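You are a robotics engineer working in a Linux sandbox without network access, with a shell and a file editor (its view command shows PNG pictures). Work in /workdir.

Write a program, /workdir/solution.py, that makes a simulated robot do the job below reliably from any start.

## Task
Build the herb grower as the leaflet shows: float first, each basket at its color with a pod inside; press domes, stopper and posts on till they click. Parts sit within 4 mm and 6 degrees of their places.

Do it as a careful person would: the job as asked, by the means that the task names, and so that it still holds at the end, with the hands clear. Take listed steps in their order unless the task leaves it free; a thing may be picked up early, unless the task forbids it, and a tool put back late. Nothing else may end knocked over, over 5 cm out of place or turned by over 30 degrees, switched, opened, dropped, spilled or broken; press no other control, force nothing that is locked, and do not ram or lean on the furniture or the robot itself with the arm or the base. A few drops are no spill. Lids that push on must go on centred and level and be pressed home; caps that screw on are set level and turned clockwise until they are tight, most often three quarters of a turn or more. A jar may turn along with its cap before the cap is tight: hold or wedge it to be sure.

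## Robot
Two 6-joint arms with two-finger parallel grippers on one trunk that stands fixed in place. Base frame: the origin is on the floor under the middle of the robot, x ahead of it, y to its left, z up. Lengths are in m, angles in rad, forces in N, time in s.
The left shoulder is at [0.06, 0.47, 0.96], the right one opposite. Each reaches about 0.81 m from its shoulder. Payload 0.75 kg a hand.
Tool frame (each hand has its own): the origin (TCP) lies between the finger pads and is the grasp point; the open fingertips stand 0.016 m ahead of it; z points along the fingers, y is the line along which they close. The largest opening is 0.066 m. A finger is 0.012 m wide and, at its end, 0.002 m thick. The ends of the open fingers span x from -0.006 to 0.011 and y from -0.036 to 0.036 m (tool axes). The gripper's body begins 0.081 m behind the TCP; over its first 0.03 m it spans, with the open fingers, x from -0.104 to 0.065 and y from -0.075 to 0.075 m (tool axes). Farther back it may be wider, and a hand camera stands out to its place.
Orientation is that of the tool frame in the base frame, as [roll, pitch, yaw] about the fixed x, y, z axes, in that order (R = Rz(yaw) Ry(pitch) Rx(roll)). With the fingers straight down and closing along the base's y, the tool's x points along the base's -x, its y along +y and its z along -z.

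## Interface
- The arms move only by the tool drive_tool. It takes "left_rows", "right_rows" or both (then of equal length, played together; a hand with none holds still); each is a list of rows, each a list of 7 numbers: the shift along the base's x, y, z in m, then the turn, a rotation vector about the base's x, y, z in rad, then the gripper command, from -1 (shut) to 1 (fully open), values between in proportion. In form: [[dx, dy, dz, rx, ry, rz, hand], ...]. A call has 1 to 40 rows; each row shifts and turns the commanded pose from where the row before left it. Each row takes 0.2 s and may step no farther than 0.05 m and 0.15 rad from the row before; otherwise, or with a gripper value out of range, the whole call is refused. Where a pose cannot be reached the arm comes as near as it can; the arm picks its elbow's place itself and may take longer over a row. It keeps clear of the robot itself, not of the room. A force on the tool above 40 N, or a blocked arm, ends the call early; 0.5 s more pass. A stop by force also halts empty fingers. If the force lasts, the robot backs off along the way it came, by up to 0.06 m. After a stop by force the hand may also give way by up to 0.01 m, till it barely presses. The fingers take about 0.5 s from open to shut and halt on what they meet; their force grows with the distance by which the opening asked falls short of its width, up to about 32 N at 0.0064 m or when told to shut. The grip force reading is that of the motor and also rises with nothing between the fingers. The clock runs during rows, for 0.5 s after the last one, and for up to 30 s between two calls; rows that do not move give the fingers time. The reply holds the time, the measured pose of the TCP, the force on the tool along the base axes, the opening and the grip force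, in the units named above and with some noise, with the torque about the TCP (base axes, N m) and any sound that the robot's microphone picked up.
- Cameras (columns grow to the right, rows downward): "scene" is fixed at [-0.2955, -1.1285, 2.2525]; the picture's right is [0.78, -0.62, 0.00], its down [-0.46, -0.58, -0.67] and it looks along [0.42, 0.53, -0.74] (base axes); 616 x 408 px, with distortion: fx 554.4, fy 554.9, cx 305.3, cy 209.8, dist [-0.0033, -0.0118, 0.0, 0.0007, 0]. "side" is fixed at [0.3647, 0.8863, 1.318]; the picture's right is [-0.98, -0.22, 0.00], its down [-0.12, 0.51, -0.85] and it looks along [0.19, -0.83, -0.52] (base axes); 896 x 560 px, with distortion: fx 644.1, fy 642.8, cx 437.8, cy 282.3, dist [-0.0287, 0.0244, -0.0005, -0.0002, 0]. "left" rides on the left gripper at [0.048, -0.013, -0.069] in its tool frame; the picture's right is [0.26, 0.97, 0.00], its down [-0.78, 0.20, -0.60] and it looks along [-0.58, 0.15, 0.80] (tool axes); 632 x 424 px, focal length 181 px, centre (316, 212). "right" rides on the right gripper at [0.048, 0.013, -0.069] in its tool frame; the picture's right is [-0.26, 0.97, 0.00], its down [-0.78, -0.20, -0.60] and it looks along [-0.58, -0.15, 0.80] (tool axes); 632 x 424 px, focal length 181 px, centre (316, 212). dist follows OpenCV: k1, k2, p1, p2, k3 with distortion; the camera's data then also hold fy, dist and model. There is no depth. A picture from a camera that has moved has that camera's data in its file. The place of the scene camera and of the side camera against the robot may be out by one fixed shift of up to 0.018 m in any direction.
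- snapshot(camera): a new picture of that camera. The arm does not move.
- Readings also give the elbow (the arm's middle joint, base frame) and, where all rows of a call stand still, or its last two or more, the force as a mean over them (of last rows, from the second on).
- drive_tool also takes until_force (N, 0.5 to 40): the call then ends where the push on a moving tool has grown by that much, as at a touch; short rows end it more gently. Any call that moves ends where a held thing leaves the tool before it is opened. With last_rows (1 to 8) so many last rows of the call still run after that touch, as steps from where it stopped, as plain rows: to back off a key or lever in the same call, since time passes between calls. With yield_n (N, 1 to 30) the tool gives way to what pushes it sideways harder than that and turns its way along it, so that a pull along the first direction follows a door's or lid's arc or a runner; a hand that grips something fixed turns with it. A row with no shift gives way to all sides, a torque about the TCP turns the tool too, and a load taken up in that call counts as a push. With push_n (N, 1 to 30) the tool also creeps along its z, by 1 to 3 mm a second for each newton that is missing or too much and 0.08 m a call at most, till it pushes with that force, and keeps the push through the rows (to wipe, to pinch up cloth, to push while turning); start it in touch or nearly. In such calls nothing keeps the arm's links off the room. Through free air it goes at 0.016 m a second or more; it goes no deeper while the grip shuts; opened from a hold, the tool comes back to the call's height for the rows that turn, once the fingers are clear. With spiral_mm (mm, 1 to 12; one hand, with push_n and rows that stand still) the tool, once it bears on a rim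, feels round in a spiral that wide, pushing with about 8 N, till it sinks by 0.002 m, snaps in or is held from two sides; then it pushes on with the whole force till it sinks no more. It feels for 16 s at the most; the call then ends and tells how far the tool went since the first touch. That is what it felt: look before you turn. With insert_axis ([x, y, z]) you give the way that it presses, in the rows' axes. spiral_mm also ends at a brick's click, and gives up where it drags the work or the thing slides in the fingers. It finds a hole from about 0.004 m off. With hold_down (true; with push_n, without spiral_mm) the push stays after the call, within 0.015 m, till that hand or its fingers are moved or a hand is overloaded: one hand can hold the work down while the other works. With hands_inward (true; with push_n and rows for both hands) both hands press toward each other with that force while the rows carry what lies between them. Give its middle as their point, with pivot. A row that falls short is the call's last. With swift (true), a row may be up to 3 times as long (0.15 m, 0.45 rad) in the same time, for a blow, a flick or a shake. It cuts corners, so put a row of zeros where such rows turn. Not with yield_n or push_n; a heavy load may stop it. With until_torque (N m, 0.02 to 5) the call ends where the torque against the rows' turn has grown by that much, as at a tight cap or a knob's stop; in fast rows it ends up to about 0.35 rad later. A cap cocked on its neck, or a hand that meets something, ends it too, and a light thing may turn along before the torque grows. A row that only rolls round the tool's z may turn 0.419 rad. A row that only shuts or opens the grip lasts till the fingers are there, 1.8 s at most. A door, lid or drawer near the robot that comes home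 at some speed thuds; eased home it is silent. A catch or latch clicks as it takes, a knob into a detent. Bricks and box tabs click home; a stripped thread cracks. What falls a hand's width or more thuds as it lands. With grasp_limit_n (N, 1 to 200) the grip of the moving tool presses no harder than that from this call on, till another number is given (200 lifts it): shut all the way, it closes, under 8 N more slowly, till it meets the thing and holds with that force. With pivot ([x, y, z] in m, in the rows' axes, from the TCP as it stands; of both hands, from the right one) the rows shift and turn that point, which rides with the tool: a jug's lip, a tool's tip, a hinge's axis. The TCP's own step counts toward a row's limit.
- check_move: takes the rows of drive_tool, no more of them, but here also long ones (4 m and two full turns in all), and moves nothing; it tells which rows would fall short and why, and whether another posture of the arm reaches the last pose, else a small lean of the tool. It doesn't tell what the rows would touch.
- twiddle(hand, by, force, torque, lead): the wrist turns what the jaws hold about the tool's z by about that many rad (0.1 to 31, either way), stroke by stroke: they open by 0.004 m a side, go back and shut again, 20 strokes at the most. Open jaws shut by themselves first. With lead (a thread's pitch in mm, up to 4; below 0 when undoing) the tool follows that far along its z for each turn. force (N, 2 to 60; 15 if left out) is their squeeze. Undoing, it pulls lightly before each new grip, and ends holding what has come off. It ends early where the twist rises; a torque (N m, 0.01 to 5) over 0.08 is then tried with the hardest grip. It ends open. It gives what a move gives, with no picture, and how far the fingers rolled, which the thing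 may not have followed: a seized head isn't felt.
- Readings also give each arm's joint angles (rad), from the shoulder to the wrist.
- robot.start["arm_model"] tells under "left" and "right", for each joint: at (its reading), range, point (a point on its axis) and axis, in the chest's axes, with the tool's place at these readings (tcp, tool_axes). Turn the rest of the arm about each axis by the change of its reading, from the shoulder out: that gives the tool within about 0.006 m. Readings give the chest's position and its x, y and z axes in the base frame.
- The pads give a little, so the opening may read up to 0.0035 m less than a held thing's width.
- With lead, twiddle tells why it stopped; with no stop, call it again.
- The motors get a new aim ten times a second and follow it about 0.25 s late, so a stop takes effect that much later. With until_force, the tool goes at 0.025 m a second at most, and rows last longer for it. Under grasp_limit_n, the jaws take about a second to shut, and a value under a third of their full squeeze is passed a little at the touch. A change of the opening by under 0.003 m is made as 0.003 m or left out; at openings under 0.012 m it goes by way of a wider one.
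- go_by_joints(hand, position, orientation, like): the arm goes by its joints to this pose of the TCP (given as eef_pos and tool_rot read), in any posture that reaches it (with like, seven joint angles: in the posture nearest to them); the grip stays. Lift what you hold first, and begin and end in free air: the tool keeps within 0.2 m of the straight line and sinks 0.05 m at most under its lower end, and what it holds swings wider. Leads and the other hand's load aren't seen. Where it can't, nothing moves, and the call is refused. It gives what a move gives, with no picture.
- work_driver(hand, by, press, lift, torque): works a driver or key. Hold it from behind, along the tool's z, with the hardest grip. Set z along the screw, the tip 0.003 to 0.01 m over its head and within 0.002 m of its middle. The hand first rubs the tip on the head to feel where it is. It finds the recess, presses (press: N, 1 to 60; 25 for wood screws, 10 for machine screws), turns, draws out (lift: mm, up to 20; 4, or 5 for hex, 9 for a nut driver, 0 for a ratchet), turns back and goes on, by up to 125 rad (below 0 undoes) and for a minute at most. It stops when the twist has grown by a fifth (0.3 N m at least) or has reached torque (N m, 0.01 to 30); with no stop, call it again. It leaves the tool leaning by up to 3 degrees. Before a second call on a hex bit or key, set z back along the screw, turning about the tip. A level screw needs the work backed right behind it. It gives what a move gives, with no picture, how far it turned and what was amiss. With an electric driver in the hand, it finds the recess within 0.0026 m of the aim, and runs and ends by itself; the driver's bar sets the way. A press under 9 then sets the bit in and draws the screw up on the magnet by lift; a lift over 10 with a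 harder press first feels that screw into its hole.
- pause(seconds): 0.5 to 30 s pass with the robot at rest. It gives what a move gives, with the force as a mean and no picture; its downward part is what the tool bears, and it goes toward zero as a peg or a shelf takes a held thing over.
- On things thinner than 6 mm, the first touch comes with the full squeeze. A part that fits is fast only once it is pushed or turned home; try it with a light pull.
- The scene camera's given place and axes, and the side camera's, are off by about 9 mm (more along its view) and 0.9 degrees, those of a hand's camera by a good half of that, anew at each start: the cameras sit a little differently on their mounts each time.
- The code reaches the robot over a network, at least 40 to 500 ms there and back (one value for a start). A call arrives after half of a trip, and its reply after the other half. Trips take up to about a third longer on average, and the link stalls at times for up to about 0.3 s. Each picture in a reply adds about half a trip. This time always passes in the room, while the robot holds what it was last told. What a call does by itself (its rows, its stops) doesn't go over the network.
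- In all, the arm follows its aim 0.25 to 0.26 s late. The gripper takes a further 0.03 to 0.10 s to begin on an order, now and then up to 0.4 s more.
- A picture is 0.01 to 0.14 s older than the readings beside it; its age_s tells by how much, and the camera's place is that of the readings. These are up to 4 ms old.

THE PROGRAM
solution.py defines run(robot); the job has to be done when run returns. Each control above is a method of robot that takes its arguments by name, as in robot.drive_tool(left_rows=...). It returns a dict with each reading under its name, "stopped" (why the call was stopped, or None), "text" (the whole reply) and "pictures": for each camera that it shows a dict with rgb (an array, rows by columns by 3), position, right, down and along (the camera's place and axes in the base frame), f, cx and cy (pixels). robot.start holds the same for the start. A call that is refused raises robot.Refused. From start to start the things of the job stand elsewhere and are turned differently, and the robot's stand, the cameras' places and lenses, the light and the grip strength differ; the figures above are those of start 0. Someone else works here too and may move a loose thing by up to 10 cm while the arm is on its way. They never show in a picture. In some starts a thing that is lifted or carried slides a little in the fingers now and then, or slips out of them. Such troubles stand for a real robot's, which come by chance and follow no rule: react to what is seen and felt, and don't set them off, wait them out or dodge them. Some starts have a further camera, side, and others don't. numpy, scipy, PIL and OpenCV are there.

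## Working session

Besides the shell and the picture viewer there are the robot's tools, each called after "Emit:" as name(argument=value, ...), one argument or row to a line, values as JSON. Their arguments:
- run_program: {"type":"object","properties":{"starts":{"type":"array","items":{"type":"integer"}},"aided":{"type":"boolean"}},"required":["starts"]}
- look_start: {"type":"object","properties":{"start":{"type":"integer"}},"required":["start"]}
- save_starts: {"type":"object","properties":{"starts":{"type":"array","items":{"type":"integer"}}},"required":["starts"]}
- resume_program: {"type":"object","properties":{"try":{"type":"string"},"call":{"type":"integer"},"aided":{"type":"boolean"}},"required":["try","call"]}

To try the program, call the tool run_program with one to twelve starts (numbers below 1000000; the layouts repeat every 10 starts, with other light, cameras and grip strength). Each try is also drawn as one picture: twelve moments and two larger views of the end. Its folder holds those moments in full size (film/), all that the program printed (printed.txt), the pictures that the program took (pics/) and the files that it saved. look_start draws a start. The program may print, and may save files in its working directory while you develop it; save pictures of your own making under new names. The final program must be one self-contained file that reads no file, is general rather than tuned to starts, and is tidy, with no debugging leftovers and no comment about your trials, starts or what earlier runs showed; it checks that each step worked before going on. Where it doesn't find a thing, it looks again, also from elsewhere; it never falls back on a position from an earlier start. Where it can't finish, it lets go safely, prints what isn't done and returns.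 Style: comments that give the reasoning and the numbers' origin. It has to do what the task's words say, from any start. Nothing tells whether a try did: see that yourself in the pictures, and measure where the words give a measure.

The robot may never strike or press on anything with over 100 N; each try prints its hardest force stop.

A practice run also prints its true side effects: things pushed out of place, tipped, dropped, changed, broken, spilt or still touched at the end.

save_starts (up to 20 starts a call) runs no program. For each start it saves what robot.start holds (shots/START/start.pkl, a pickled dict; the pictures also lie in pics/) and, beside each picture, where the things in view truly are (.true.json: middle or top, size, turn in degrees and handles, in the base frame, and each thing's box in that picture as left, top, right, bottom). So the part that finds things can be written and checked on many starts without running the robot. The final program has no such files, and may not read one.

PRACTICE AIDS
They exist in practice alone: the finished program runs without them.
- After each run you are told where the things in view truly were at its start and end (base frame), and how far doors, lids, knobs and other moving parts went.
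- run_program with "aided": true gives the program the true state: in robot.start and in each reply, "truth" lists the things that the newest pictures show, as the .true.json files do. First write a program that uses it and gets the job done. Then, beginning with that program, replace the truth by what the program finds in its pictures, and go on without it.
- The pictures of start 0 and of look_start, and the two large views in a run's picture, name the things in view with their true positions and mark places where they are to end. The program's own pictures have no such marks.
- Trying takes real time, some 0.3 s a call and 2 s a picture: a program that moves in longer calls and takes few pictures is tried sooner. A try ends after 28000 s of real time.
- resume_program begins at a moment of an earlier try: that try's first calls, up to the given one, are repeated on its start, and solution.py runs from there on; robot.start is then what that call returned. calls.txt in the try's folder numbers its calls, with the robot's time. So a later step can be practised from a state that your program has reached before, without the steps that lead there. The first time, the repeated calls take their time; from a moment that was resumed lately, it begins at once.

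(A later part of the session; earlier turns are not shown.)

```bash
cd /workdir; cat src/a_head.py src/b_arm.py src/c_parts.py
```

```text
"""Builds the herb grower: float, deck, baskets, pods, domes, stopper, posts and lamp bar.

Lengths are in metres and angles in radians; a pose is a 4 x 4 matrix in the base frame.
"""
import functools
import itertools
import re

import cv2
import numpy as np
from scipy.ndimage import map_coordinates
from scipy.sparse import coo_matrix
from scipy.sparse.csgraph import connected_components
from scipy.spatial import ConvexHull
from scipy.spatial.transform import Rotation

MM = 1e-3
DEG = np.pi / 180
UP = np.array([0.0, 0.0, 1.0])


class Trouble(Exception):
    """A step that did not work; the caller looks again and tries once more."""


# ---------------------------------------------------------------- geometry

def turn(axis, angle):
    """Rotation matrices about axis 0, 1 or 2, for an angle or an array of angles."""
    angle = np.asarray(angle, float)
    i, j = (axis + 1) % 3, (axis + 2) % 3
    R = np.zeros(angle.shape + (3, 3))
    R[..., axis, axis] = 1
    R[..., i, i] = R[..., j, j] = np.cos(angle)
    R[..., j, i] = np.sin(angle)
    R[..., i, j] = -R[..., j, i]
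    return R


def pose(position=(0, 0, 0), R=np.eye(3)):
    position, R = np.asarray(position, float), np.asarray(R, float)
    T = np.zeros(np.broadcast_shapes(position.shape[:-1], R.shape[:-2]) + (4, 4))
    T[..., :3, :3], T[..., :3, 3], T[..., 3, 3] = R, position, 1
    return T


def inverse(T):
    R = np.swapaxes(T[..., :3, :3], -1, -2)
    return pose(-(R @ T[..., :3, 3:])[..., 0], R)


def carry(T, points):
    """Points of a frame (n x 3) in the axes that its pose, or each of its poses, is given in."""
    return np.asarray(points, float) @ np.swapaxes(T[..., :3, :3], -1, -2) + T[..., None, :3, 3]


def place(T, point):
    return T[..., :3, :3] @ np.asarray(point, float) + T[..., :3, 3]


def shifted(T, shift):
    return pose(T[..., :3, 3] + shift, T[..., :3, :3])


def spin(vector):
    return Rotation.from_rotvec(vector).as_matrix()


def spin_of(R):
    return Rotation.from_matrix(R).as_rotvec()


def nudged(T, step):
    """The pose shifted by step[:3] and turned about its own origin by step[3:]."""
    return pose(T[..., :3, 3] + step[..., :3], spin(step[..., 3:]) @ T[..., :3, :3])


def gap(A, B):
    """The step that takes pose A to pose B."""
    R = B[..., :3, :3] @ np.swapaxes(A[..., :3, :3], -1, -2)
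    return np.concatenate([B[..., :3, 3] - A[..., :3, 3], spin_of(R)], -1)


def norm(v):
    return np.linalg.norm(v, axis=-1)


def unit(v):
    return v / np.maximum(norm(v), 1e-12)[..., None]


def heading_of(T):
    return np.arctan2(T[1, 0], T[0, 0])


def lean_of(T):
    """Angle between a frame's z and the vertical."""
    return np.arccos(np.clip(T[2, 2], -1, 1))


def tool_axes(heading, tilt):
    """Fingers down, closing level, with the camera looking toward the heading. A positive tilt
    swings the fingers forward, which lowers the camera and lengthens the reach."""
    return turn(2, heading) @ turn(1, np.pi - np.asarray(tilt))




# ---------------------------------------------------------------- the arms

# Link lengths as in robot.start["arm_model"]: upper arm (with its sideways kink), forearm, hand.
UPPER_ARM = np.array([0.0595, 0.0, 0.300])
FOREARM, HAND = 0.300, 0.1997
# The model's joint ranges less a margin. The elbow stays bent and the wrist kinked, because a
# straight one turns a millimetre of command into a large swing of the joints.
JOINT_RANGE = np.array([[-2.0, 2.0], [-1.7, 1.222], [0.50, 2.9], [-1.5, 1.5], [0.22, 2.12], [-2.97, 2.97]])
# The joints are position servos with dry friction. Their stiffness is in N m/rad; the rest is from
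# moving them to and fro in free air: the lead (rad) by which a command must run ahead before a joint
# follows, and how that lead and the joint's sag grow with each N m of the arm's own weight.
STIFFNESS = np.array([43.0, 200.0, 230.0, 10.4, 37.0, 10.4])
LEAD = np.array([2.6, 4.3, 7.7, 2.2, 2.8, 3.0]) * 1e-3
LEAD_PER_TORQUE = np.array([0, 1.25, 0, 0, 0, 0]) * 1e-3
SAG_PER_TORQUE = np.array([0, 2.6, 2.0, 7.0, 5.0, 0]) * 1e-3
FULL_OPENING = 0.066


class Arm:
    """One arm. All poses and joint angles that pass in and out of this class are the true ones,
    that is the readings corrected by the calibration."""

    def __init__(self, robot, name):
        self.robot, self.name = robot, name
        self.side = s = 1 if name == "left" else -1
        self.stated_shoulder = np.add(robot.start["arm_model"][name]["point"][1], robot.start["chest position"])
        self.stated_mount = pose([0.04775, -0.01266 * s, -0.06938], Rotation.from_matrix(np.transpose(
            [[0.2561 * s, 0.9666, 0], [-0.7761, 0.2056 * s, -0.5962], [-0.5763, 0.1528 * s, 0.8028]])).as_matrix())
        self.errors = np.zeros(15)              # what the calibration finds; see ARM_ERRORS
        self.picture, self.camera_shifts = robot.start["pictures"][name], []
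        self.white = None                       # what its camera makes of white
        self.grip = 1.0
        # The thing in the hand; its pose in the tool frame, by the latest picture and as it was
        # taken; the move that took it.
        self.held, self.hold, self.first_hold, self.took = None, None, None, None
        self.clicks = 0                         # how many have been heard
        self.take_reading(robot.start)
        self.lose_command()

    # -- kinematics

    @property
    def shoulder(self):
        return self.stated_shoulder + self.errors[12:]

    def links(self, q):
        """Tool pose, and a point on and the direction of each joint's axis."""
        q = np.asarray(q, float)
        s = -self.side              # the left arm is the right one's mirror image
        waist = turn(2, s * q[..., 0])
        upper = waist @ turn(1, q[..., 1])
        fore = upper @ turn(1, q[..., 2])
        rolled = fore @ turn(2, s * q[..., 3])
        hand = rolled @ turn(1, q[..., 4]) @ turn(2, s * q[..., 5])
        elbow = self.shoulder + upper @ UPPER_ARM
        wrist = elbow + FOREARM * fore[..., 2]
        shoulder = np.broadcast_to(self.shoulder, wrist.shape)
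        points = np.stack([shoulder, shoulder, elbow, wrist, wrist, wrist], -2)
        axes = np.stack([s * waist[..., 2], waist[..., 1], waist[..., 1],
                         s * fore[..., 2], rolled[..., 1], s * hand[..., 2]], -2)
        return pose(wrist + HAND * hand[..., 2], hand), points, axes

    def fk(self, q):
        return self.links(q)[0]

    def ik(self, T):
        """Joint angles for tool poses, elbow up; beyond reach the elbow comes out straight."""
        s = -self.side
        wrist = T[..., :3, 3] - HAND * T[..., :3, 2] - self.shoulder
        upper, kink = norm(UPPER_ARM), np.arctan2(UPPER_ARM[0], UPPER_ARM[2])
        bend = np.arccos(np.clip(((wrist ** 2).sum(-1) - upper ** 2 - FOREARM ** 2) / (2 * upper * FOREARM), -1, 1))
        azimuth = np.arctan2(wrist[..., 1], wrist[..., 0])
        lift = (np.arctan2(norm(wrist[..., :2]), wrist[..., 2])
                - np.arctan2(FOREARM * np.sin(bend), upper + FOREARM * np.cos(bend)))
        M = np.swapaxes(turn(2, azimuth) @ turn(1, lift + bend), -1, -2) @ T[..., :3, :3]
        return np.stack([s * azimuth, lift - kink, bend + kink, s * np.arctan2(M[..., 1, 2], M[..., 0, 2]),
                         np.arccos(np.clip(M[..., 2, 2], -1, 1)), s * np.arctan2(M[..., 2, 1], -M[..., 2, 0])], -1)

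    def slack(self, q):
        """How far joint angles stay inside their ranges; below 0 they are out of reach."""
        read = q - self.errors[:6]
        return np.minimum(read - JOINT_RANGE[:, 0], JOINT_RANGE[:, 1] - read).min(-1)

    def camera_at(self, read, errors):
        """The hand camera's pose at these joint readings if the arm had these errors."""
        T = self.fk(read + errors[..., :6]) @ nudged(self.stated_mount, errors[..., 6:12])
        return shifted(T, errors[..., 12:] - self.errors[12:])

    def give(self, q, force, at=(0, 0, 0)):
        """How far the joints yield to a force on a point of the tool frame."""
        T, points, axes = self.links(q)
        return (np.cross(place(T, at)[..., None, :] - points, force) * axes).sum(-1) / STIFFNESS

    def rest(self, q):
        """How far beyond its command each joint comes to rest, and by how much more or less through friction."""
        T, points, axes = self.links(q)
        elbow, wrist = points[..., 2, :], points[..., 3, :]
        torque = 0
        for joint, middle, weight in ((1, (self.shoulder + elbow) / 2, 7.8), (2, (elbow + wrist) / 2, 7.8),
                                      (5, place(T, [0, 0, -0.11]), 8.8)):
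            moment = (np.cross(middle[..., None, :] - points, -weight * UP) * axes).sum(-1)
            torque = torque + moment * (np.arange(6) <= joint)
        load = self.give(q, -self.held.shape.weight * UP) if self.held else 0
        return SAG_PER_TORQUE * torque + load, LEAD + LEAD_PER_TORQUE * np.abs(torque)

    # -- readings

    def take_reading(self, reply):
        self.reply = reply
        # The position reading is finer than the joints', the joints' turn finer than the angles'.
        joints = np.delete(reply[self.name + "_joint angles"], 2)
        self.read = self.ik(pose(reply[self.name + "_eef_pos"] + self.errors[12:], self.fk(joints)[:3, :3]))
        self.opening = reply[self.name + "_grip_width"]
        if self.held:
            self.held.pose = self.tool @ self.hold

    @property
    def q(self):
        return self.read + self.errors[:6]

    @property
    def tool(self):
        return self.fk(self.q)

    @property
    def tcp(self):
        return self.tool[:3, 3]

    def listen(self, reply):
        self.clicks += bool(re.search("heard:.*(snap|click)", reply["text"]))
        return reply

    def look(self):
        self.picture = picture = self.listen(self.robot.snapshot(camera=self.name))["pictures"][self.name]
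        axes = Rotation.from_matrix(np.transpose([picture["right"], picture["down"], picture["along"]])).as_matrix()
        stated = pose(picture["position"], axes) @ inverse(self.stated_mount)
        # The camera's stated place is the freshest reading there is, but for a fixed shift.
        self.camera_shifts.append(stated[:3, 3] - self.reply[self.name + "_eef_pos"])
        return View(self, picture, self.ik(shifted(stated, self.errors[12:] - np.median(self.camera_shifts, 0))))

    def imagine(self, T):
        """The view from another tool pose, to tell what it would show; its pixels mean nothing."""
        return View(self, self.picture, self.ik(T) - self.errors[:6])

    # -- commands

    def lose_command(self):
        """Rows count from the robot's last command, which it does not tell. At first and after a
        stop it is only known to be near the tool; the next moves show where."""
        self.command = self.read - self.rest(self.read)[0]
        self.command_variance = 20.0            # in units of one move's own scatter, squared
        self.drag = np.zeros(6)                 # which way each joint was last pulled, -1 to 1

    def send(self, commands, grip=None, **options):
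        """Plays joint commands, one a row, with a new grip from the second row on. Returns the text
        of what ended the call early, if anything."""
        poses = [self.fk(self.command)]
        for T in self.fk(commands):
            last = poses[-1]
            step = gap(last, T)
            pieces = int(max(norm(step[:3]) / 0.048, norm(step[3:]) / 0.145)) + 1
            poses += [nudged(last, step * k / pieces) for k in range(1, pieces + 1)]
        poses = np.array(poses)
        rows = np.c_[gap(poses[:-1], poses[1:]).round(7), np.full(len(poses) - 1, self.grip)]
        if grip is not None:
            rows[1:, 6] = self.grip = grip
        self.command = commands[-1]
        for part in np.array_split(rows, (len(rows) + 39) // 40):
            reply = self.listen(self.robot.drive_tool(**{self.name + "_rows": part.tolist()}, **options))
            self.take_reading(reply)
            if reply["stopped"] or "out of reach" in reply["text"]:
                self.lose_command()
                return reply["stopped"] or "out of reach"
        return None

    def paced(self, start, path, pace):
        """A path cut into rows of pace metres, easing in and out."""
        path = np.vstack([start, path])
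        steps = gap(self.fk(path[:-1]), self.fk(path[1:]))
        length = np.r_[0, np.cumsum(np.maximum(norm(steps[:, :3]), 0.33 * norm(steps[:, 3:])) + 1e-9)]
        marks = [0.0]
        while marks[-1] < length[-1]:
            done = marks[-1]
            marks.append(done + min(pace, 5 * MM + 1.2 * done, 2 * MM + 0.55 * (length[-1] - done)))
        return np.transpose([np.interp(marks[1:], length, angles) for angles in path.T])

    def follow(self, *paths, pace=0.03, free=True, push=0):
        """Runs along paths of joint angles, each joint's command leading by its friction. In free air
        the place where the arm comes to rest corrects the idea of where the command lies. push adds
        to the commands, to press."""
        rows = self.q[None]
        for path in paths:
            rows = np.vstack([rows, self.paced(rows[-1], path, pace)])
        rows = rows - self.errors[:6]
        # A joint turns round only for more than 1 mrad, which is about the noise of its reading.
        drags, turning = [], rows[0]
        for row in rows[1:]:
            moved = (np.abs(row - turning) > 1e-3) | ((row - turning) * self.drag > 0) & (np.abs(self.drag) == 1)
            self.drag = np.where(moved, np.sign(row - turning), self.drag)
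            turning = np.where(moved, row, turning)
            drags.append(self.drag)
        sag, lead = self.rest(rows[1:])
        commands = rows[1:] - sag + lead * np.array(drags) + push
        start = self.read
        stop = self.send(np.vstack([commands, commands[-1]]))
        if free and not stop:
            # Only a joint that did move tells where its command is; one that stuck only bounds it.
            miss = self.read - rows[-1]
            slid = ((self.read - start) * self.drag > 1.5e-3) | (miss * self.drag < 0)
            beyond = miss - np.clip(miss, lead[-1] * (self.drag - 1), lead[-1] * (self.drag + 1))
            gain = self.command_variance / (self.command_variance + 1)
            self.command = self.command + gain * np.where(slid, miss, beyond)
            self.command_variance = gain + 0.04
        return stop

    def line(self, target, start=None):
        """Joint angles along the straight way to a tool pose."""
        start = self.tool if start is None else start
        step = gap(start, target)
        count = int(max(norm(step[:3]) / 0.005, norm(step[3:]) / 0.03)) + 1
        return self.ik(nudged(start, step * np.linspace(0, 1, count + 1)[1:, None]))

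    def swing(self, q, start=None):
        """Joint angles along the way that turns each joint evenly."""
        start = self.q if start is None else start
        return np.linspace(start, q, int(np.abs(q - start).max() / 0.025) + 2)[1:]

    def settle(self, target, within=1.0 * MM, tries=3):
        """Corrects the last millimetres to a pose in free air. Each move scatters by 0.7 mm."""
        for _ in range(tries):
            miss = gap(self.tool, target)
            if norm(miss[:2]) < within and abs(miss[2]) < 2 * within and norm(miss[3:]) < 12 * within:
                break
            self.follow(self.line(target), pace=0.008)

    def press(self, over, force, at):
        """Bears down with a force, at a point of the tool frame, keeping over a pose. The joints'
        commands run ahead by just what that force bends them, so that nothing pushes sideways."""
        target = shifted(over, (self.tcp[2] - over[2, 3] - 1.5 * MM) * UP)
        return self.follow(self.line(target), pace=1 * MM, free=False, push=self.give(self.q, -force * UP, at))

    def ease(self, grip=None, **options):
        """Takes the joints' commands back to where friction alone holds the arm still."""
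        self.drag = np.zeros(6)
        return self.send(np.tile(self.read - self.rest(self.read)[0], (4, 1)), grip, **options)

    def set_opening(self, width):
        self.ease(float(np.clip(2 * width / FULL_OPENING - 1, -1, 1)))

    def shut(self, force):
        self.ease(-1.0, grasp_limit_n=force)


# The kit and its two trays, as measured in close pictures. Weights are in N. Most feet have a
# 2 mm chamfer, so the lowest edge that shows lies that much above the support.
EAR_X, EAR_TOP, RIM, FLOOR, PLATE = 141, 50, 66, 6, 8
FLANGE, COLLAR, POST_PIN, POST_SHOULDER, PLUG = 43, 46, 18, 158, 8.5
STEM_HOLE, FILL_HOLE = (103, 22), (103, -22)
BASKET_HOLES = [(x, 8) for x in (-100, -48, 4, 56)]
LABELS = [(x, -34) for x, _ in BASKET_HOLES]
RACK_HOLES = [(x, -92) for x in (-114, -38, 38, 114)]
SOCKETS = [(-50, -105), (50, -105)]
TROUGH = Shape(Slab(2, RIM, rounded(260, 110, 11), rounded(249, 99, 6)),
               Turned(ring(35.5, 30, FLOOR, 40), *STEM_HOLE),
               *[Turned(ring(26.4, 10, 2, EAR_TOP), x) for x in (-EAR_X, EAR_X)],
               hidden=[Slab(0, FLOOR, rounded(256, 106, 9))],
               grasps=[pinch([x, y, RIM - 10], heading + flip, tilt, 10, 5.5, 24)
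                       for x, y, heading in [(x, y, 0) for x in range(-100, 101, 25) for y in (-52.2, 52.2)]
                       + [(x, y, 90) for x in (-127.2, 127.2) for y in (-27, 27)]
                       for flip in (0, 180) for tilt in range(-40, 41, 10)])
# The deck is wider than the hand, so a finger goes into each of two neighbouring holes.
DECK = Shape(Slab(2, PLATE, rounded(260, 110, 11), circle(10.5, *STEM_HOLE), circle(23, *FILL_HOLE),
                  *[circle(34, *hole) for hole in BASKET_HOLES]),
             marks=[lines_at(rounded(45.5, 25.5, 0.1, *label), PLATE) for label in LABELS], weight=1.2, rests=[(0, 20)],
             grasps=[pinch([x + 26, y, 4], heading, tilt, 11, 18.5, 19, ((x + 26) / 80) ** 2)
                     for x, y in BASKET_HOLES[:3] for heading in (-90, 90) for tilt in range(-40, 41, 10)])
LAMP = Shape(Slab(2, 14, rounded(310, 40, 11), circle(9.6, -EAR_X), circle(9.6, EAR_X)), weight=1.2, rests=[(0, 20)],
             grasps=[pinch([x, 0, 7], heading, tilt, 10, 40, 16, (x / 22) ** 2)
                     for x in range(-40, 41, 10) for heading in (0, 180) for tilt in range(-40, 41, 10)])
BASKET = Shape(Turned([(0, 0), (11.1, 0.7), (15.6, FLANGE), (21.4, FLANGE), (21.4, COLLAR), (17.4, COLLAR), (17.4, 58),
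                       (14.2, 58), (13.3, FLANGE), (9, 3), (0, 3)]), rests=[(0, 8), (76, 2), (180, 2)],
               grasps=round_grasps(COLLAR + 2.5, 34.8, (FLANGE + 1.5, 42.8), (12, 26)), squeeze=12)
POD = Shape(Turned([(0, 0), (6.5, 0), (8.4, 2), (12.4, 46.5), (0, 47)]), marks=[lines_at(circle(6), 47.5)],
            rests=[(0, 6), (85, 4), (180, 4)], grasps=round_grasps(35, 24.5, (38, 24.5), (14, 20)), squeeze=6)
DOME = Shape(Turned([(0, 0), (20.1, 0)] + [(20.2 * np.cos(a), 13 + 20.2 * np.sin(a)) for a in np.arange(0, 90, 10) * DEG]
                    + [(0, 33.2)]), marks=[lines_at(circle(35.2), 0)], clear=True, rests=[(0, 6), (180, 4)],
             grasps=round_grasps(3, 40.2), pushes=pushes_on(32), squeeze=12)
FLOAT = Shape(Turned([(0, 0), (11.5, 0), (13.5, 2), (13.5, 20.5), (3.7, 22.5), (3.7, 84), (0, 84)]), rests=[(0, 6), (90, 2)],
              grasps=round_grasps(66, 7.4, (45, 7.4), (11, 27)), squeeze=15)
STOPPER = Shape(Turned([(0, 0), (9.8, 0), (11.7, 2), (11.7, PLUG), (14.7, PLUG), (14.7, 21), (0, 22)]),
                rests=[(0, 4), (90, 2), (180, 4)], grasps=round_grasps(PLUG + 2, 29.4, (14, 29.4)), pushes=pushes_on(21.5))
POST = Shape(Turned([(0, 0), (4.3, 0), (4.3, POST_PIN), (7.4, POST_PIN), (7.4, POST_SHOULDER), (4.2, POST_SHOULDER),
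                     (4.2, 172.5), (2.5, 174.5), (0, 174.5)]), weight=0.5, rests=[(0, 6), (90, 2)],
             grasps=round_grasps(110, 14.8, (100, 14.8)), pushes=pushes_on(POST_SHOULDER + 2.5, 8.4))
LEAFLET = Shape(Slab(-2, 0, rounded(306, 422, 0.1, 153)))       # it stands at 61 degrees
SMALL_TRAY = Shape(Slab(0, 8, rounded(330, 250, 14)),
                   Slab(50, 54, rounded(310, 52, 0.1, 0, -92), *[circle(34, *hole) for hole in RACK_HOLES]),
                   *[Turned(ring(32, 21, 8, 22), x, -22) for x, _ in RACK_HOLES],
                   hidden=[Slab(8, 50, rounded(6, 52, 0.1, x, -92)) for x in (-152, 152)])
LARGE_TRAY = Shape(Slab(0, 8, rounded(330, 250, 14)), *[Turned(ring(23, 11, 8, 25.5), *socket) for socket in SOCKETS],
                   hidden=[Slab(8, 20, rounded(8, 180, 0.1, x, 20)) for x in (-107, 107)])
```

```bash
cd /workdir; cat src/h_eyes.py src/f_room.py src/e_fit.py
```

```text
# ---------------------------------------------------------------- looking

# Tool poses that show the whole work place, 6 cm above the tallest part, and that turn the hand
# enough to calibrate the arm: x, y (m), heading and tilt (degrees).
SURVEY = {"left": [(.50, .45, 0, 10), (.53, .47, -60, 5), (.57, .48, -110, 15), (.48, .37, -160, -15), (.56, .37, 65, 15),
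                   (.51, .40, -20, 30), (.52, .29, -80, 25), (.45, .18, -35, 25), (.44, .13, 35, 10), (.50, .25, -130, 10)],
          "right": [(.49, -.31, 0, 10), (.55, -.33, 75, 15), (.52, -.25, 130, 5), (.45, -.30, 170, -20), (.55, -.35, 20, 35),
                    (.51, -.28, -50, 10), (.49, -.19, 40, 25), (.42, -.12, -15, 15), (.47, -.13, 105, 15), (.42, -.08, 55, 40)]}
SURVEY_HEIGHT = {"left": 1.0, "right": 0.98}
WORK_PLACE = (0.3, -0.6), (0.88, 0.76)
FOUND = 0.28                # a thing that is there scores about 0.5, a bare place at most 0.15
PADS = (TIP - 5 * UP) * MM  # where the fingertips bear on a thing, in the tool frame


def levelled(thing):
    """The thing's pose without a lean that is too slight to be real."""
    if lean_of(thing.pose) > 6 * DEG or thing.shape is LEAFLET:
        return thing.pose
    R = turn(2, heading_of(thing.pose))
    return pose(thing.middle - R @ thing.shape.middle, R)


class Eyes:
    """Keeps the room's picture of the things true."""

    def __init__(self, room, arms):
        self.room, self.arms, self.surveys = room, arms, 0

    def park(self, arm):
        home = pose([0.28, 0.56 * arm.side, 1.08], tool_axes(0.3 * arm.side, 0))
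        if norm(arm.tcp - home[:3, 3]) > 0.05:
            self.room.travel(arm, home)

    def use(self, arm):
        """Only one arm is over the table at a time."""
        for other in self.arms:
            if other is not arm:
                self.park(other)

    def survey(self):
        """Pictures of the whole work place; each survey looks from other sides than the one before."""
        views, swivel = [], (0, 25, -25)[self.surveys % 3]
        self.surveys += 1
        for arm in self.arms:
            self.use(arm)
            for x, y, heading, tilt in SURVEY[arm.name]:
                T = pose([x, y, SURVEY_HEIGHT[arm.name]], tool_axes((heading + swivel) * DEG, tilt * DEG))
                if arm.slack(arm.ik(T)) > 0 and self.room.clearance(arm, arm.ik(T), arm.opening, loaded=True) > 0.02:
                    self.room.travel(arm, T)
                    views.append(arm.look())
        return views

    def locate(self, alike, poses, views):
        """Gives things of one kind the best of these poses, once fitted. Returns those that got none."""
        missing = list(alike)
        others = [thing for thing in self.room.things if thing not in alike]
        for score, edges, paint, trial in slid_along(ranked(alike[0], poses, views, others), views, others):
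            taken = any(norm(trial.middle - thing.middle) < 0.02 for thing in alike if thing not in missing)
            if missing and score > FOUND and not taken:
                thing = missing.pop(0)
                say('locate', thing.name, edges, paint, 'lean', lean_of(trial.pose) / DEG, trial.middle * 1000, '' if thing.pose is None else (trial.middle - thing.middle) * 1000)  #dev
                self.put(thing, levelled(trial))
            elif missing and not taken: say('  weak', trial.name, edges, paint, trial.middle * 1000)  #dev
        return missing

    def put(self, thing, T):
        """The trough, and once it is on the deck, stand for all that is mounted."""
        if thing in self.room.work and thing is self.anchor:
            self.room.move_work(thing.pose, T)
        thing.pose = T
        if thing not in self.room.things:
            self.room.things.append(thing)

    @property
    def anchor(self):
        return next((thing for thing in self.room.work if thing.shape is DECK), self.room.work[0])

    def candidates(self, thing, views, low, high, places):
        """Poses that a thing's paint suggests: on the table or a tray, or on the deck once that is on."""
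        room = self.room
        if not thing.paints:
            return []
        if thing.shape is DECK and thing in room.work:
            return guesses(thing, views, room.table + RIM * MM - DECK.rests[0][1], low, high, places)
        poses = guesses(thing, views, room.table, low, high, places)
        if thing.shape.clear and room.work:
            thing = Thing(thing.name, thing.shape, thing.paints + ["grey"])
            poses += guesses(thing, views, room.table, low, high, places)
        if room.work and self.anchor.shape is DECK and thing.shape.round:
            def over_deck(T):
                return (np.abs(place(inverse(self.anchor.pose) @ T, thing.shape.middle)[:2]) < DECK.box[1, :2]).all()

            poses = [T for T in poses if not over_deck(T)]
            if (np.abs(self.anchor.middle[:2] - np.add(low, high) / 2) < np.subtract(high, low) / 2 + 0.13).all():
                poses += filter(over_deck, guesses(thing, views, room.table + (RIM + 3) * MM, low, high, places))
        return poses

    def looks(self, arm, thing, distance, count):
        self.use(arm)
        views = []
        for _ in range(count):
            views.append(self.room.look_at(arm, thing, distance + 0.5 * thing.shape.radius, views))
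        return views

    def inspect(self, thing, arm):
        """Finds out from two sides how a thing lies. If it has gone, it is looked for in the 10 cm
        around, then everywhere."""
        thing.views, work = [], self.room.work
        for reach, distance, count in ((0.02, 0.17, 2), (0.13, 0.27, 3), (None, 0, 0)):
            views = self.looks(arm, thing, distance, count) if reach else self.survey()
            if count == 2 and thing is not self.anchor and self.anchor.distance(thing.middle[None], 1)[0] < 0.04:
                self.follow_work(views)
            spot = thing.middle[:2]
            area = (spot - reach - thing.shape.radius, spot + reach + thing.shape.radius) if reach else WORK_PLACE
            missing = self.locate([thing], [thing.pose] + self.candidates(thing, views, *area, 2), views)
            for view in views: note('inspect', view, [thing], self.room)  #dev
            if missing:
                continue
            if count != 2:
                views = self.looks(arm, thing, 0.17, 2)
                self.confirm(thing, views, 3, 3, 3 * (lean_of(thing.pose) > 0))
            thing.views = views
            for other in self.room.things:
                if other is not thing and other.shape.round and other not in work + [arm.held]:
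                    if norm(other.middle - thing.middle) < 0.12:
                        self.confirm(other, views, 2.5, 2)
            return
        raise Trouble(f"the {thing.name} is nowhere to be seen")

    def measure(self, thing, arm):
        """Makes the pose of a part in its seat exact. A post that has not clicked leans in its socket,
        by up to 8 degrees. If the part is not there, it is left without views, to be searched for."""
        views = self.looks(arm, thing, 0.17, 2)
        self.follow_work(views)
        if thing.shape is POST and not thing.clicked:
            upright = pose(thing.pose[:3, 3])
            leans = [nudged(upright, np.array([0, 0, 0, x, y, 0]) * DEG) for x in range(-8, 9, 4) for y in range(-8, 9, 4)]
            trials = ranked(thing, leans, views, [other for other in self.room.things if other is not thing])
            thing.pose = trials[0][3].pose if trials else thing.pose
        thing.views = views if self.confirm(thing, views, 1.5, 2.5, 2 if thing.shape.round else 0.7, least=FOUND) else []
        for view in views: note('measure', view, [thing], self.room)  #dev

    def confirm(self, thing, views, shift, height, lean=None, least=0.7 * FOUND):
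        """Whether a thing is where it was, or None if the pictures show too little of that place. If it
        is, its pose is made exact. Shift, height (mm) and lean (degrees) say how far off it may be;
        unless told otherwise, a level thing stays level."""
        trial, views = thing.at(thing.pose), showing(thing, views)
        others = [other for other in self.room.things if other is not thing]
        if sum(len(view.edges(thing, others)[0]) for view in views) < (20 if thing.shape.round else 35):
            say('confirm', thing.name, 'hidden')  #dev
            return None
        lean = 2 * (lean_of(thing.pose) > 1 * DEG) if lean is None else lean
        edges = fit(trial, views, spread(trial, shift, height, lean, 2 if thing.shape.round else 1), others)
        paint = likeness(trial, views, others) if thing.shape.round else 0.2
        say('confirm', thing.name, edges, paint, (trial.middle - thing.middle) * 1000, gap(thing.pose, trial.pose)[3:] / DEG)  #dev
        if edges * (paint + 0.2) < least:
            return False
        self.put(thing, trial.pose)
        return True

    def follow_work(self, views):
        """Keeps track of the trough and all that is on it."""
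        if self.confirm(self.anchor, views, 2.5, 1.5) is False:
            self.anchor.views = []
            note('work gone', views[-1], [self.anchor], self.room)  #dev
            raise Trouble("the trough is not where it was")

    def in_hand(self, arm, view):
        """Measures how the held thing sits. The pads fix it across; along them it may have slid or swung.
        One picture tells little of its distance, so the way it was taken counts till it clearly changed."""
        thing, R, pads = arm.held, view.tool[:3, :3], place(view.tool, PADS)
        others, results = [other for other in self.room.things if other is not thing], []
        down = -UP - R[:, 1] * (R[:, 1] @ -UP)
        step = min(10 * MM / thing.shape.radius, 11 * DEG)
        swings = [k * step for k in sorted(range(-6, 7), key=abs) if abs(k) * step < 40 * DEG]
        loose = 1 if thing.shape.round and arm.took.grasp.width else 2.5
        for slide, swing in itertools.product((0, 5 * MM, 10 * MM), swings):
            T = view.tool @ pose(PADS) @ pose(R=turn(1, swing)) @ pose(-PADS) @ arm.first_hold
            trial = thing.at(shifted(T, slide * down))
            S = np.zeros((6, 7))
            S[:3, :3], S[3:, 3:6] = loose * R * [1 * MM, 0.6 * MM, 1 * MM], loose * R * [1 * DEG, (3.5 if results else 2) * DEG, 1 * DEG]
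            S[:3, 3:6], S[:3, 6] = np.cross(S[3:, 3:6].T, trial.pose[:3, 3] - pads).T, down * (2.5 if results else 1) * MM
            edges, paint = fit(trial, [view], S, others, shake=0.15 * MM), likeness(trial, [view], others)
            # By chance a wrong pose finds up to 0.15 more of its edges than a fair one; a real slip shows far more.
            results.append((edges + 0.2 * paint * (not thing.shape.clear) - 0.18 * bool(results), edges, paint, trial))
            if len(results) == 1 and edges > 0.8:
                break
        _, edges, paint, trial = best = max(results, key=lambda result: result[0])
        hold = inverse(view.tool) @ trial.pose
        say('in hand', thing.name, [r[3] for r in results].index(trial), edges, paint, 'first', results[0][1], results[0][2], (place(hold @ inverse(arm.first_hold), PADS) - PADS) * 1000, gap(arm.first_hold, hold)[3:] / DEG, 'w', arm.opening * 1000)  #dev
        if edges > (0.4 if best is results[0] else 0.6):
            arm.hold, thing.pose = hold, arm.tool @ hold
            if best is not results[0] or not thing.shape.round:
                arm.first_hold = hold

    def label_colours(self, deck, views, colours):
        """The colours in the order of the deck's labels."""
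        patch = np.array([(x, y, PLATE) for x in range(-20, 21, 4) for y in (-10, -8, 8, 10)])
        points = np.array([carry(deck.pose, (patch + [*label, 0]) * MM) for label in LABELS])
        share = {colour: votes(showing(deck, views)[:6], [colour], points).mean(1) for colour in colours}
        say('labels', {c: np.round(s * 100) for c, s in share.items()})  #dev
        return max(itertools.permutations(colours), key=lambda order: sum(share[c][k] for k, c in enumerate(order)))


# ---------------------------------------------------------------- moving among things

TABLE = 0.74                # the worktop's nominal height; it is measured again after the survey
HEADINGS = np.arange(-180, 180, 15) * DEG


def hand_spheres(opening, side):
    """The hand as spheres in the tool frame (rows of x, y, z and radius), from its outline in pictures."""
    rows = []
    for z in (15, 12, 8, 3, -3, -10, -19, -30, -44, -61):
        radius = np.interp(z, (-72, -40, 16), (12, 9.5, 1))
        back, front = np.interp(z, (-40, 16), (-23, -1.5)), np.interp(z, (-40, 16), (28, 6.5))
        rows += [(x, y * (opening / MM / 2 + radius), z, radius)
                 for x in np.linspace(back + radius, front - radius, 3) for y in (1, -1)]
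    rows += [(x, y * (opening / MM / 2 + 24), z, 13) for x in (-4, 12) for y in (1, -1) for z in (-49, -66)]
    rows += [(x, y, -85, 14) for x in (-10, 13) for y in range(-63, 64, 21)]            # the fingers' rail
    rows += [(52, -13 * side, -80, 18), (35, -13 * side, -100, 20)]                     # camera
    rows += [(x, y, -115, 24) for x in (-102, -80, -50) for y in (-8, 8)]               # bracket
    rows += [(-15, 0, z, 32) for z in (-120, -150, -180, -205)]                         # motor and wrist
    return np.array(rows) * MM


class Room:
    """What stands on the table, and the ways round it."""

    def __init__(self):
        self.table = TABLE
        self.things = []
        self.work = []          # the trough and what is mounted on it

    def move_work(self, before, after):
        for thing in self.work:
            thing.pose = after @ inverse(before) @ thing.pose

    def distance(self, points, without=(), table=True):
        """Distances from points to the nearest thing, good up to 5 cm."""
        flat = points.reshape(-1, 3)
        distance = flat[:, 2] - self.table if table else np.ones(len(flat))
        for thing in self.things:
            if thing not in without:
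                near = norm(flat - thing.middle) < thing.shape.radius + 0.05
                if near.any():
                    distance[near] = np.minimum(distance[near], thing.distance(flat[near], 0.05))
        return distance.reshape(points.shape[:-1])

    def clearance(self, arm, q, opening, without=(), loaded=False, table=True):
        """The least distance of the arm, and if loaded of what it holds, from all else."""
        T, joints, _ = arm.links(q)
        spheres = hand_spheres(opening, arm.side)
        if loaded and arm.held:
            spheres = np.vstack([spheres, np.c_[carry(arm.hold, arm.held.shape.skin), 0 * arm.held.shape.skin[:, 0]]])
        share = np.linspace(0, 1, 6)[:, None]
        forearm = joints[..., 2:3, :] * share + joints[..., 3:4, :] * (1 - share)
        points = np.concatenate([carry(T, spheres[:, :3]), forearm], -2)
        return (self.distance(points, [*without, arm.held], table) - np.r_[spheres[:, 3], [0.035] * 6]).min(-1)

    def way(self, arm, goal, opening):
        """Paths from where the arm is to joint angles: the shortest that keeps 15 mm from everything.
        Where it must, the hand rises, and draws in toward the shoulder to be able to."""
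        def raised(q, height, inward):
            T = arm.fk(q)
            home = unit((arm.shoulder - T[:3, 3]) * [1, 1, 0])
            options = arm.ik(shifted(T, max(0, height - T[2, 3]) * UP + home * (inward + np.arange(0, 0.2, 0.01))[:, None]))
            return options[np.argmax(arm.slack(options) > 0)]

        ends = self.clearance(arm, np.array([arm.q, goal]), opening, loaded=True)
        best, best_score = None, -np.inf
        for inward, height in itertools.product((0, 0.06, 0.14), self.table + np.arange(0, 0.38, 0.04)):
            up, down = raised(arm.q, height, inward), raised(goal, height, inward)
            paths = [arm.line(arm.fk(up)), arm.swing(down, up), arm.line(arm.fk(goal), arm.fk(down))]
            q = np.vstack(paths)
            if arm.slack(q).min() < min(0, arm.slack(arm.q)) - 0.03 or np.abs(np.diff(q, axis=0)).max() > 0.2:
                continue
            # Near its ends a way need not be freer than they are.
            tcp = arm.fk(q)[:, :3, 3]
            wanted = np.minimum(15 * MM, (ends - 1.5 * MM + 0.2 * norm(tcp[:, None] - tcp[[0, -1]])).min(1))
            spare = min(0, (self.clearance(arm, q, opening, loaded=True) - wanted).min())
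            score = 100 * spare - norm(np.diff(tcp, axis=0)).sum()
            if score > best_score:
                best, best_score, best_spare = [path for path in paths if len(path) > 1] or paths[-1:], score, spare
            if spare == 0:
                break
        if best is None or best_spare < -6 * MM:
            raise Trouble(f"there is no free way for the {arm.name} arm")
        return best

    def travel(self, arm, target):
        paths = self.way(arm, arm.ik(target), arm.opening)
        stop = arm.follow(*paths, pace=0.03 if arm.held else 0.045)
        if stop:
            raise Trouble(f"the {arm.name} arm was stopped on its way ({stop})")

    def lookouts(self, arm, point, distance):
        """Tool poses that show a point in the clear top of the picture from about a distance."""
        heading, tilt, far = (a.ravel() for a in np.meshgrid(HEADINGS, np.arange(-15, 50, 15) * DEG, distance * np.array([1, 1.3])))
        R = tool_axes(heading, tilt)
        sight = R @ arm.stated_mount[:3, :3] @ unit(np.array([0, -0.62, 1]))
        T = pose(point - far[:, None] * sight - R @ arm.stated_mount[:3, 3], R)
        keep = arm.slack(arm.ik(T)) > 0.03
        keep[keep] = self.clearance(arm, arm.ik(T[keep]), arm.opening, loaded=True) > 0.025
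        return T[keep], sight[keep], far[keep]

    def in_sight(self, arm, T, thing):
        """The points of a thing's edges that a picture from a tool pose would show."""
        others = [other.at(T @ arm.hold) if other is arm.held else other for other in self.things]
        return arm.imagine(T).edges(thing, others)[0]

    def look_at(self, arm, thing, distance, earlier=()):
        """A picture that shows much of a thing, from a side that the earlier pictures did not show."""
        T, sight, far = self.lookouts(arm, thing.middle, distance)
        if not len(T):
            raise Trouble(f"the {arm.name} hand cannot look at the {thing.name}")
        score = -0.12 * np.abs(arm.ik(T) - arm.q).max(-1) - 3 * far - 0.3 * norm(sight[:, :2])
        if earlier:
            score += np.min([norm(sight - unit(thing.middle - view.eye)) + 0.15 * norm(T[:, :3, 0] - view.tool[:3, 0])
                             for view in earlier], axis=0)
        best = np.argsort(-score)[:30 if thing.shape.round else 90]
        shown = np.array([len(self.in_sight(arm, T[k], thing)) for k in best])
        self.travel(arm, T[best[np.argmax(score[best] + (1 if thing.shape.round else 3) * shown / (shown.max() + 1))]])
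        return arm.look()


# ---------------------------------------------------------------- fitting shapes to pictures

def fit(thing, views, spread, others=(), reaches=(4, 3, 2, 1.5, 1, 1), shake=0.5 * MM):
    """Moves a thing till its edges lie on the pictures' steps, and returns the share of them that do.
    The spread says how far it may be from where it was: a matrix whose columns are such steps.
    Shake is how far each camera may be from its reckoned place."""
    start, size = thing.pose, spread.shape[1]
    x = np.zeros(size)                      # in units of the spread
    for reach in reaches:
        H, g, found, sought = np.eye(size), x.copy(), 0, 5
        for view in views:
            points, planes = view.edges(thing, others)
            if len(points) < 5:
                continue
            # A step of reach beyond the first is a pixel, or 1.5 mm where that is more.
            wide = 1 + (reach - 1) * np.clip(1.5 * MM * view.f / np.median(view.project(points)[1]), 1, 4)
            off, sure, scale = view.steps_near(points, planes, wide)
            # Edge points less than 4 pixels apart share their errors and count as one.
            crowd = np.minimum(1, scale * 2.5 * MM / 4)
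            weight = crowd * sure / (1 + (off / (0.6 * wide)) ** 2) / (0.5 ** 2 + (0.3 * MM * scale) ** 2)
            # Blur and round corners make a thing look up to a pixel larger or smaller all round, just as
            # if it were nearer or farther. That and the shake are each picture's own unknowns.
            swell = planes @ unit(points.mean(0) - view.eye)
            swell *= (0.7 + 0.2 * MM * scale) / max(swell.std(), 1e-3)
            J = np.c_[scale[:, None] * np.c_[planes, np.cross(points - start[:3, 3], planes)] @ spread, off]
            own = np.c_[scale[:, None] * planes * shake, swell]
            mixed = own.T @ (weight[:, None] * J)
            A = J.T @ (weight[:, None] * J) - mixed.T @ np.linalg.solve(own.T @ (weight[:, None] * own) + np.eye(4), mixed)
            H, g = H + A[:-1, :-1], g - A[:-1, -1]
            found, sought = found + (crowd * sure * (np.abs(off) < 0.8 + 0.4 * MM * scale)).sum(), sought + crowd.sum()
        x -= np.linalg.solve(H, g)
        thing.pose = nudged(start, spread @ x)
    return found / sought
```

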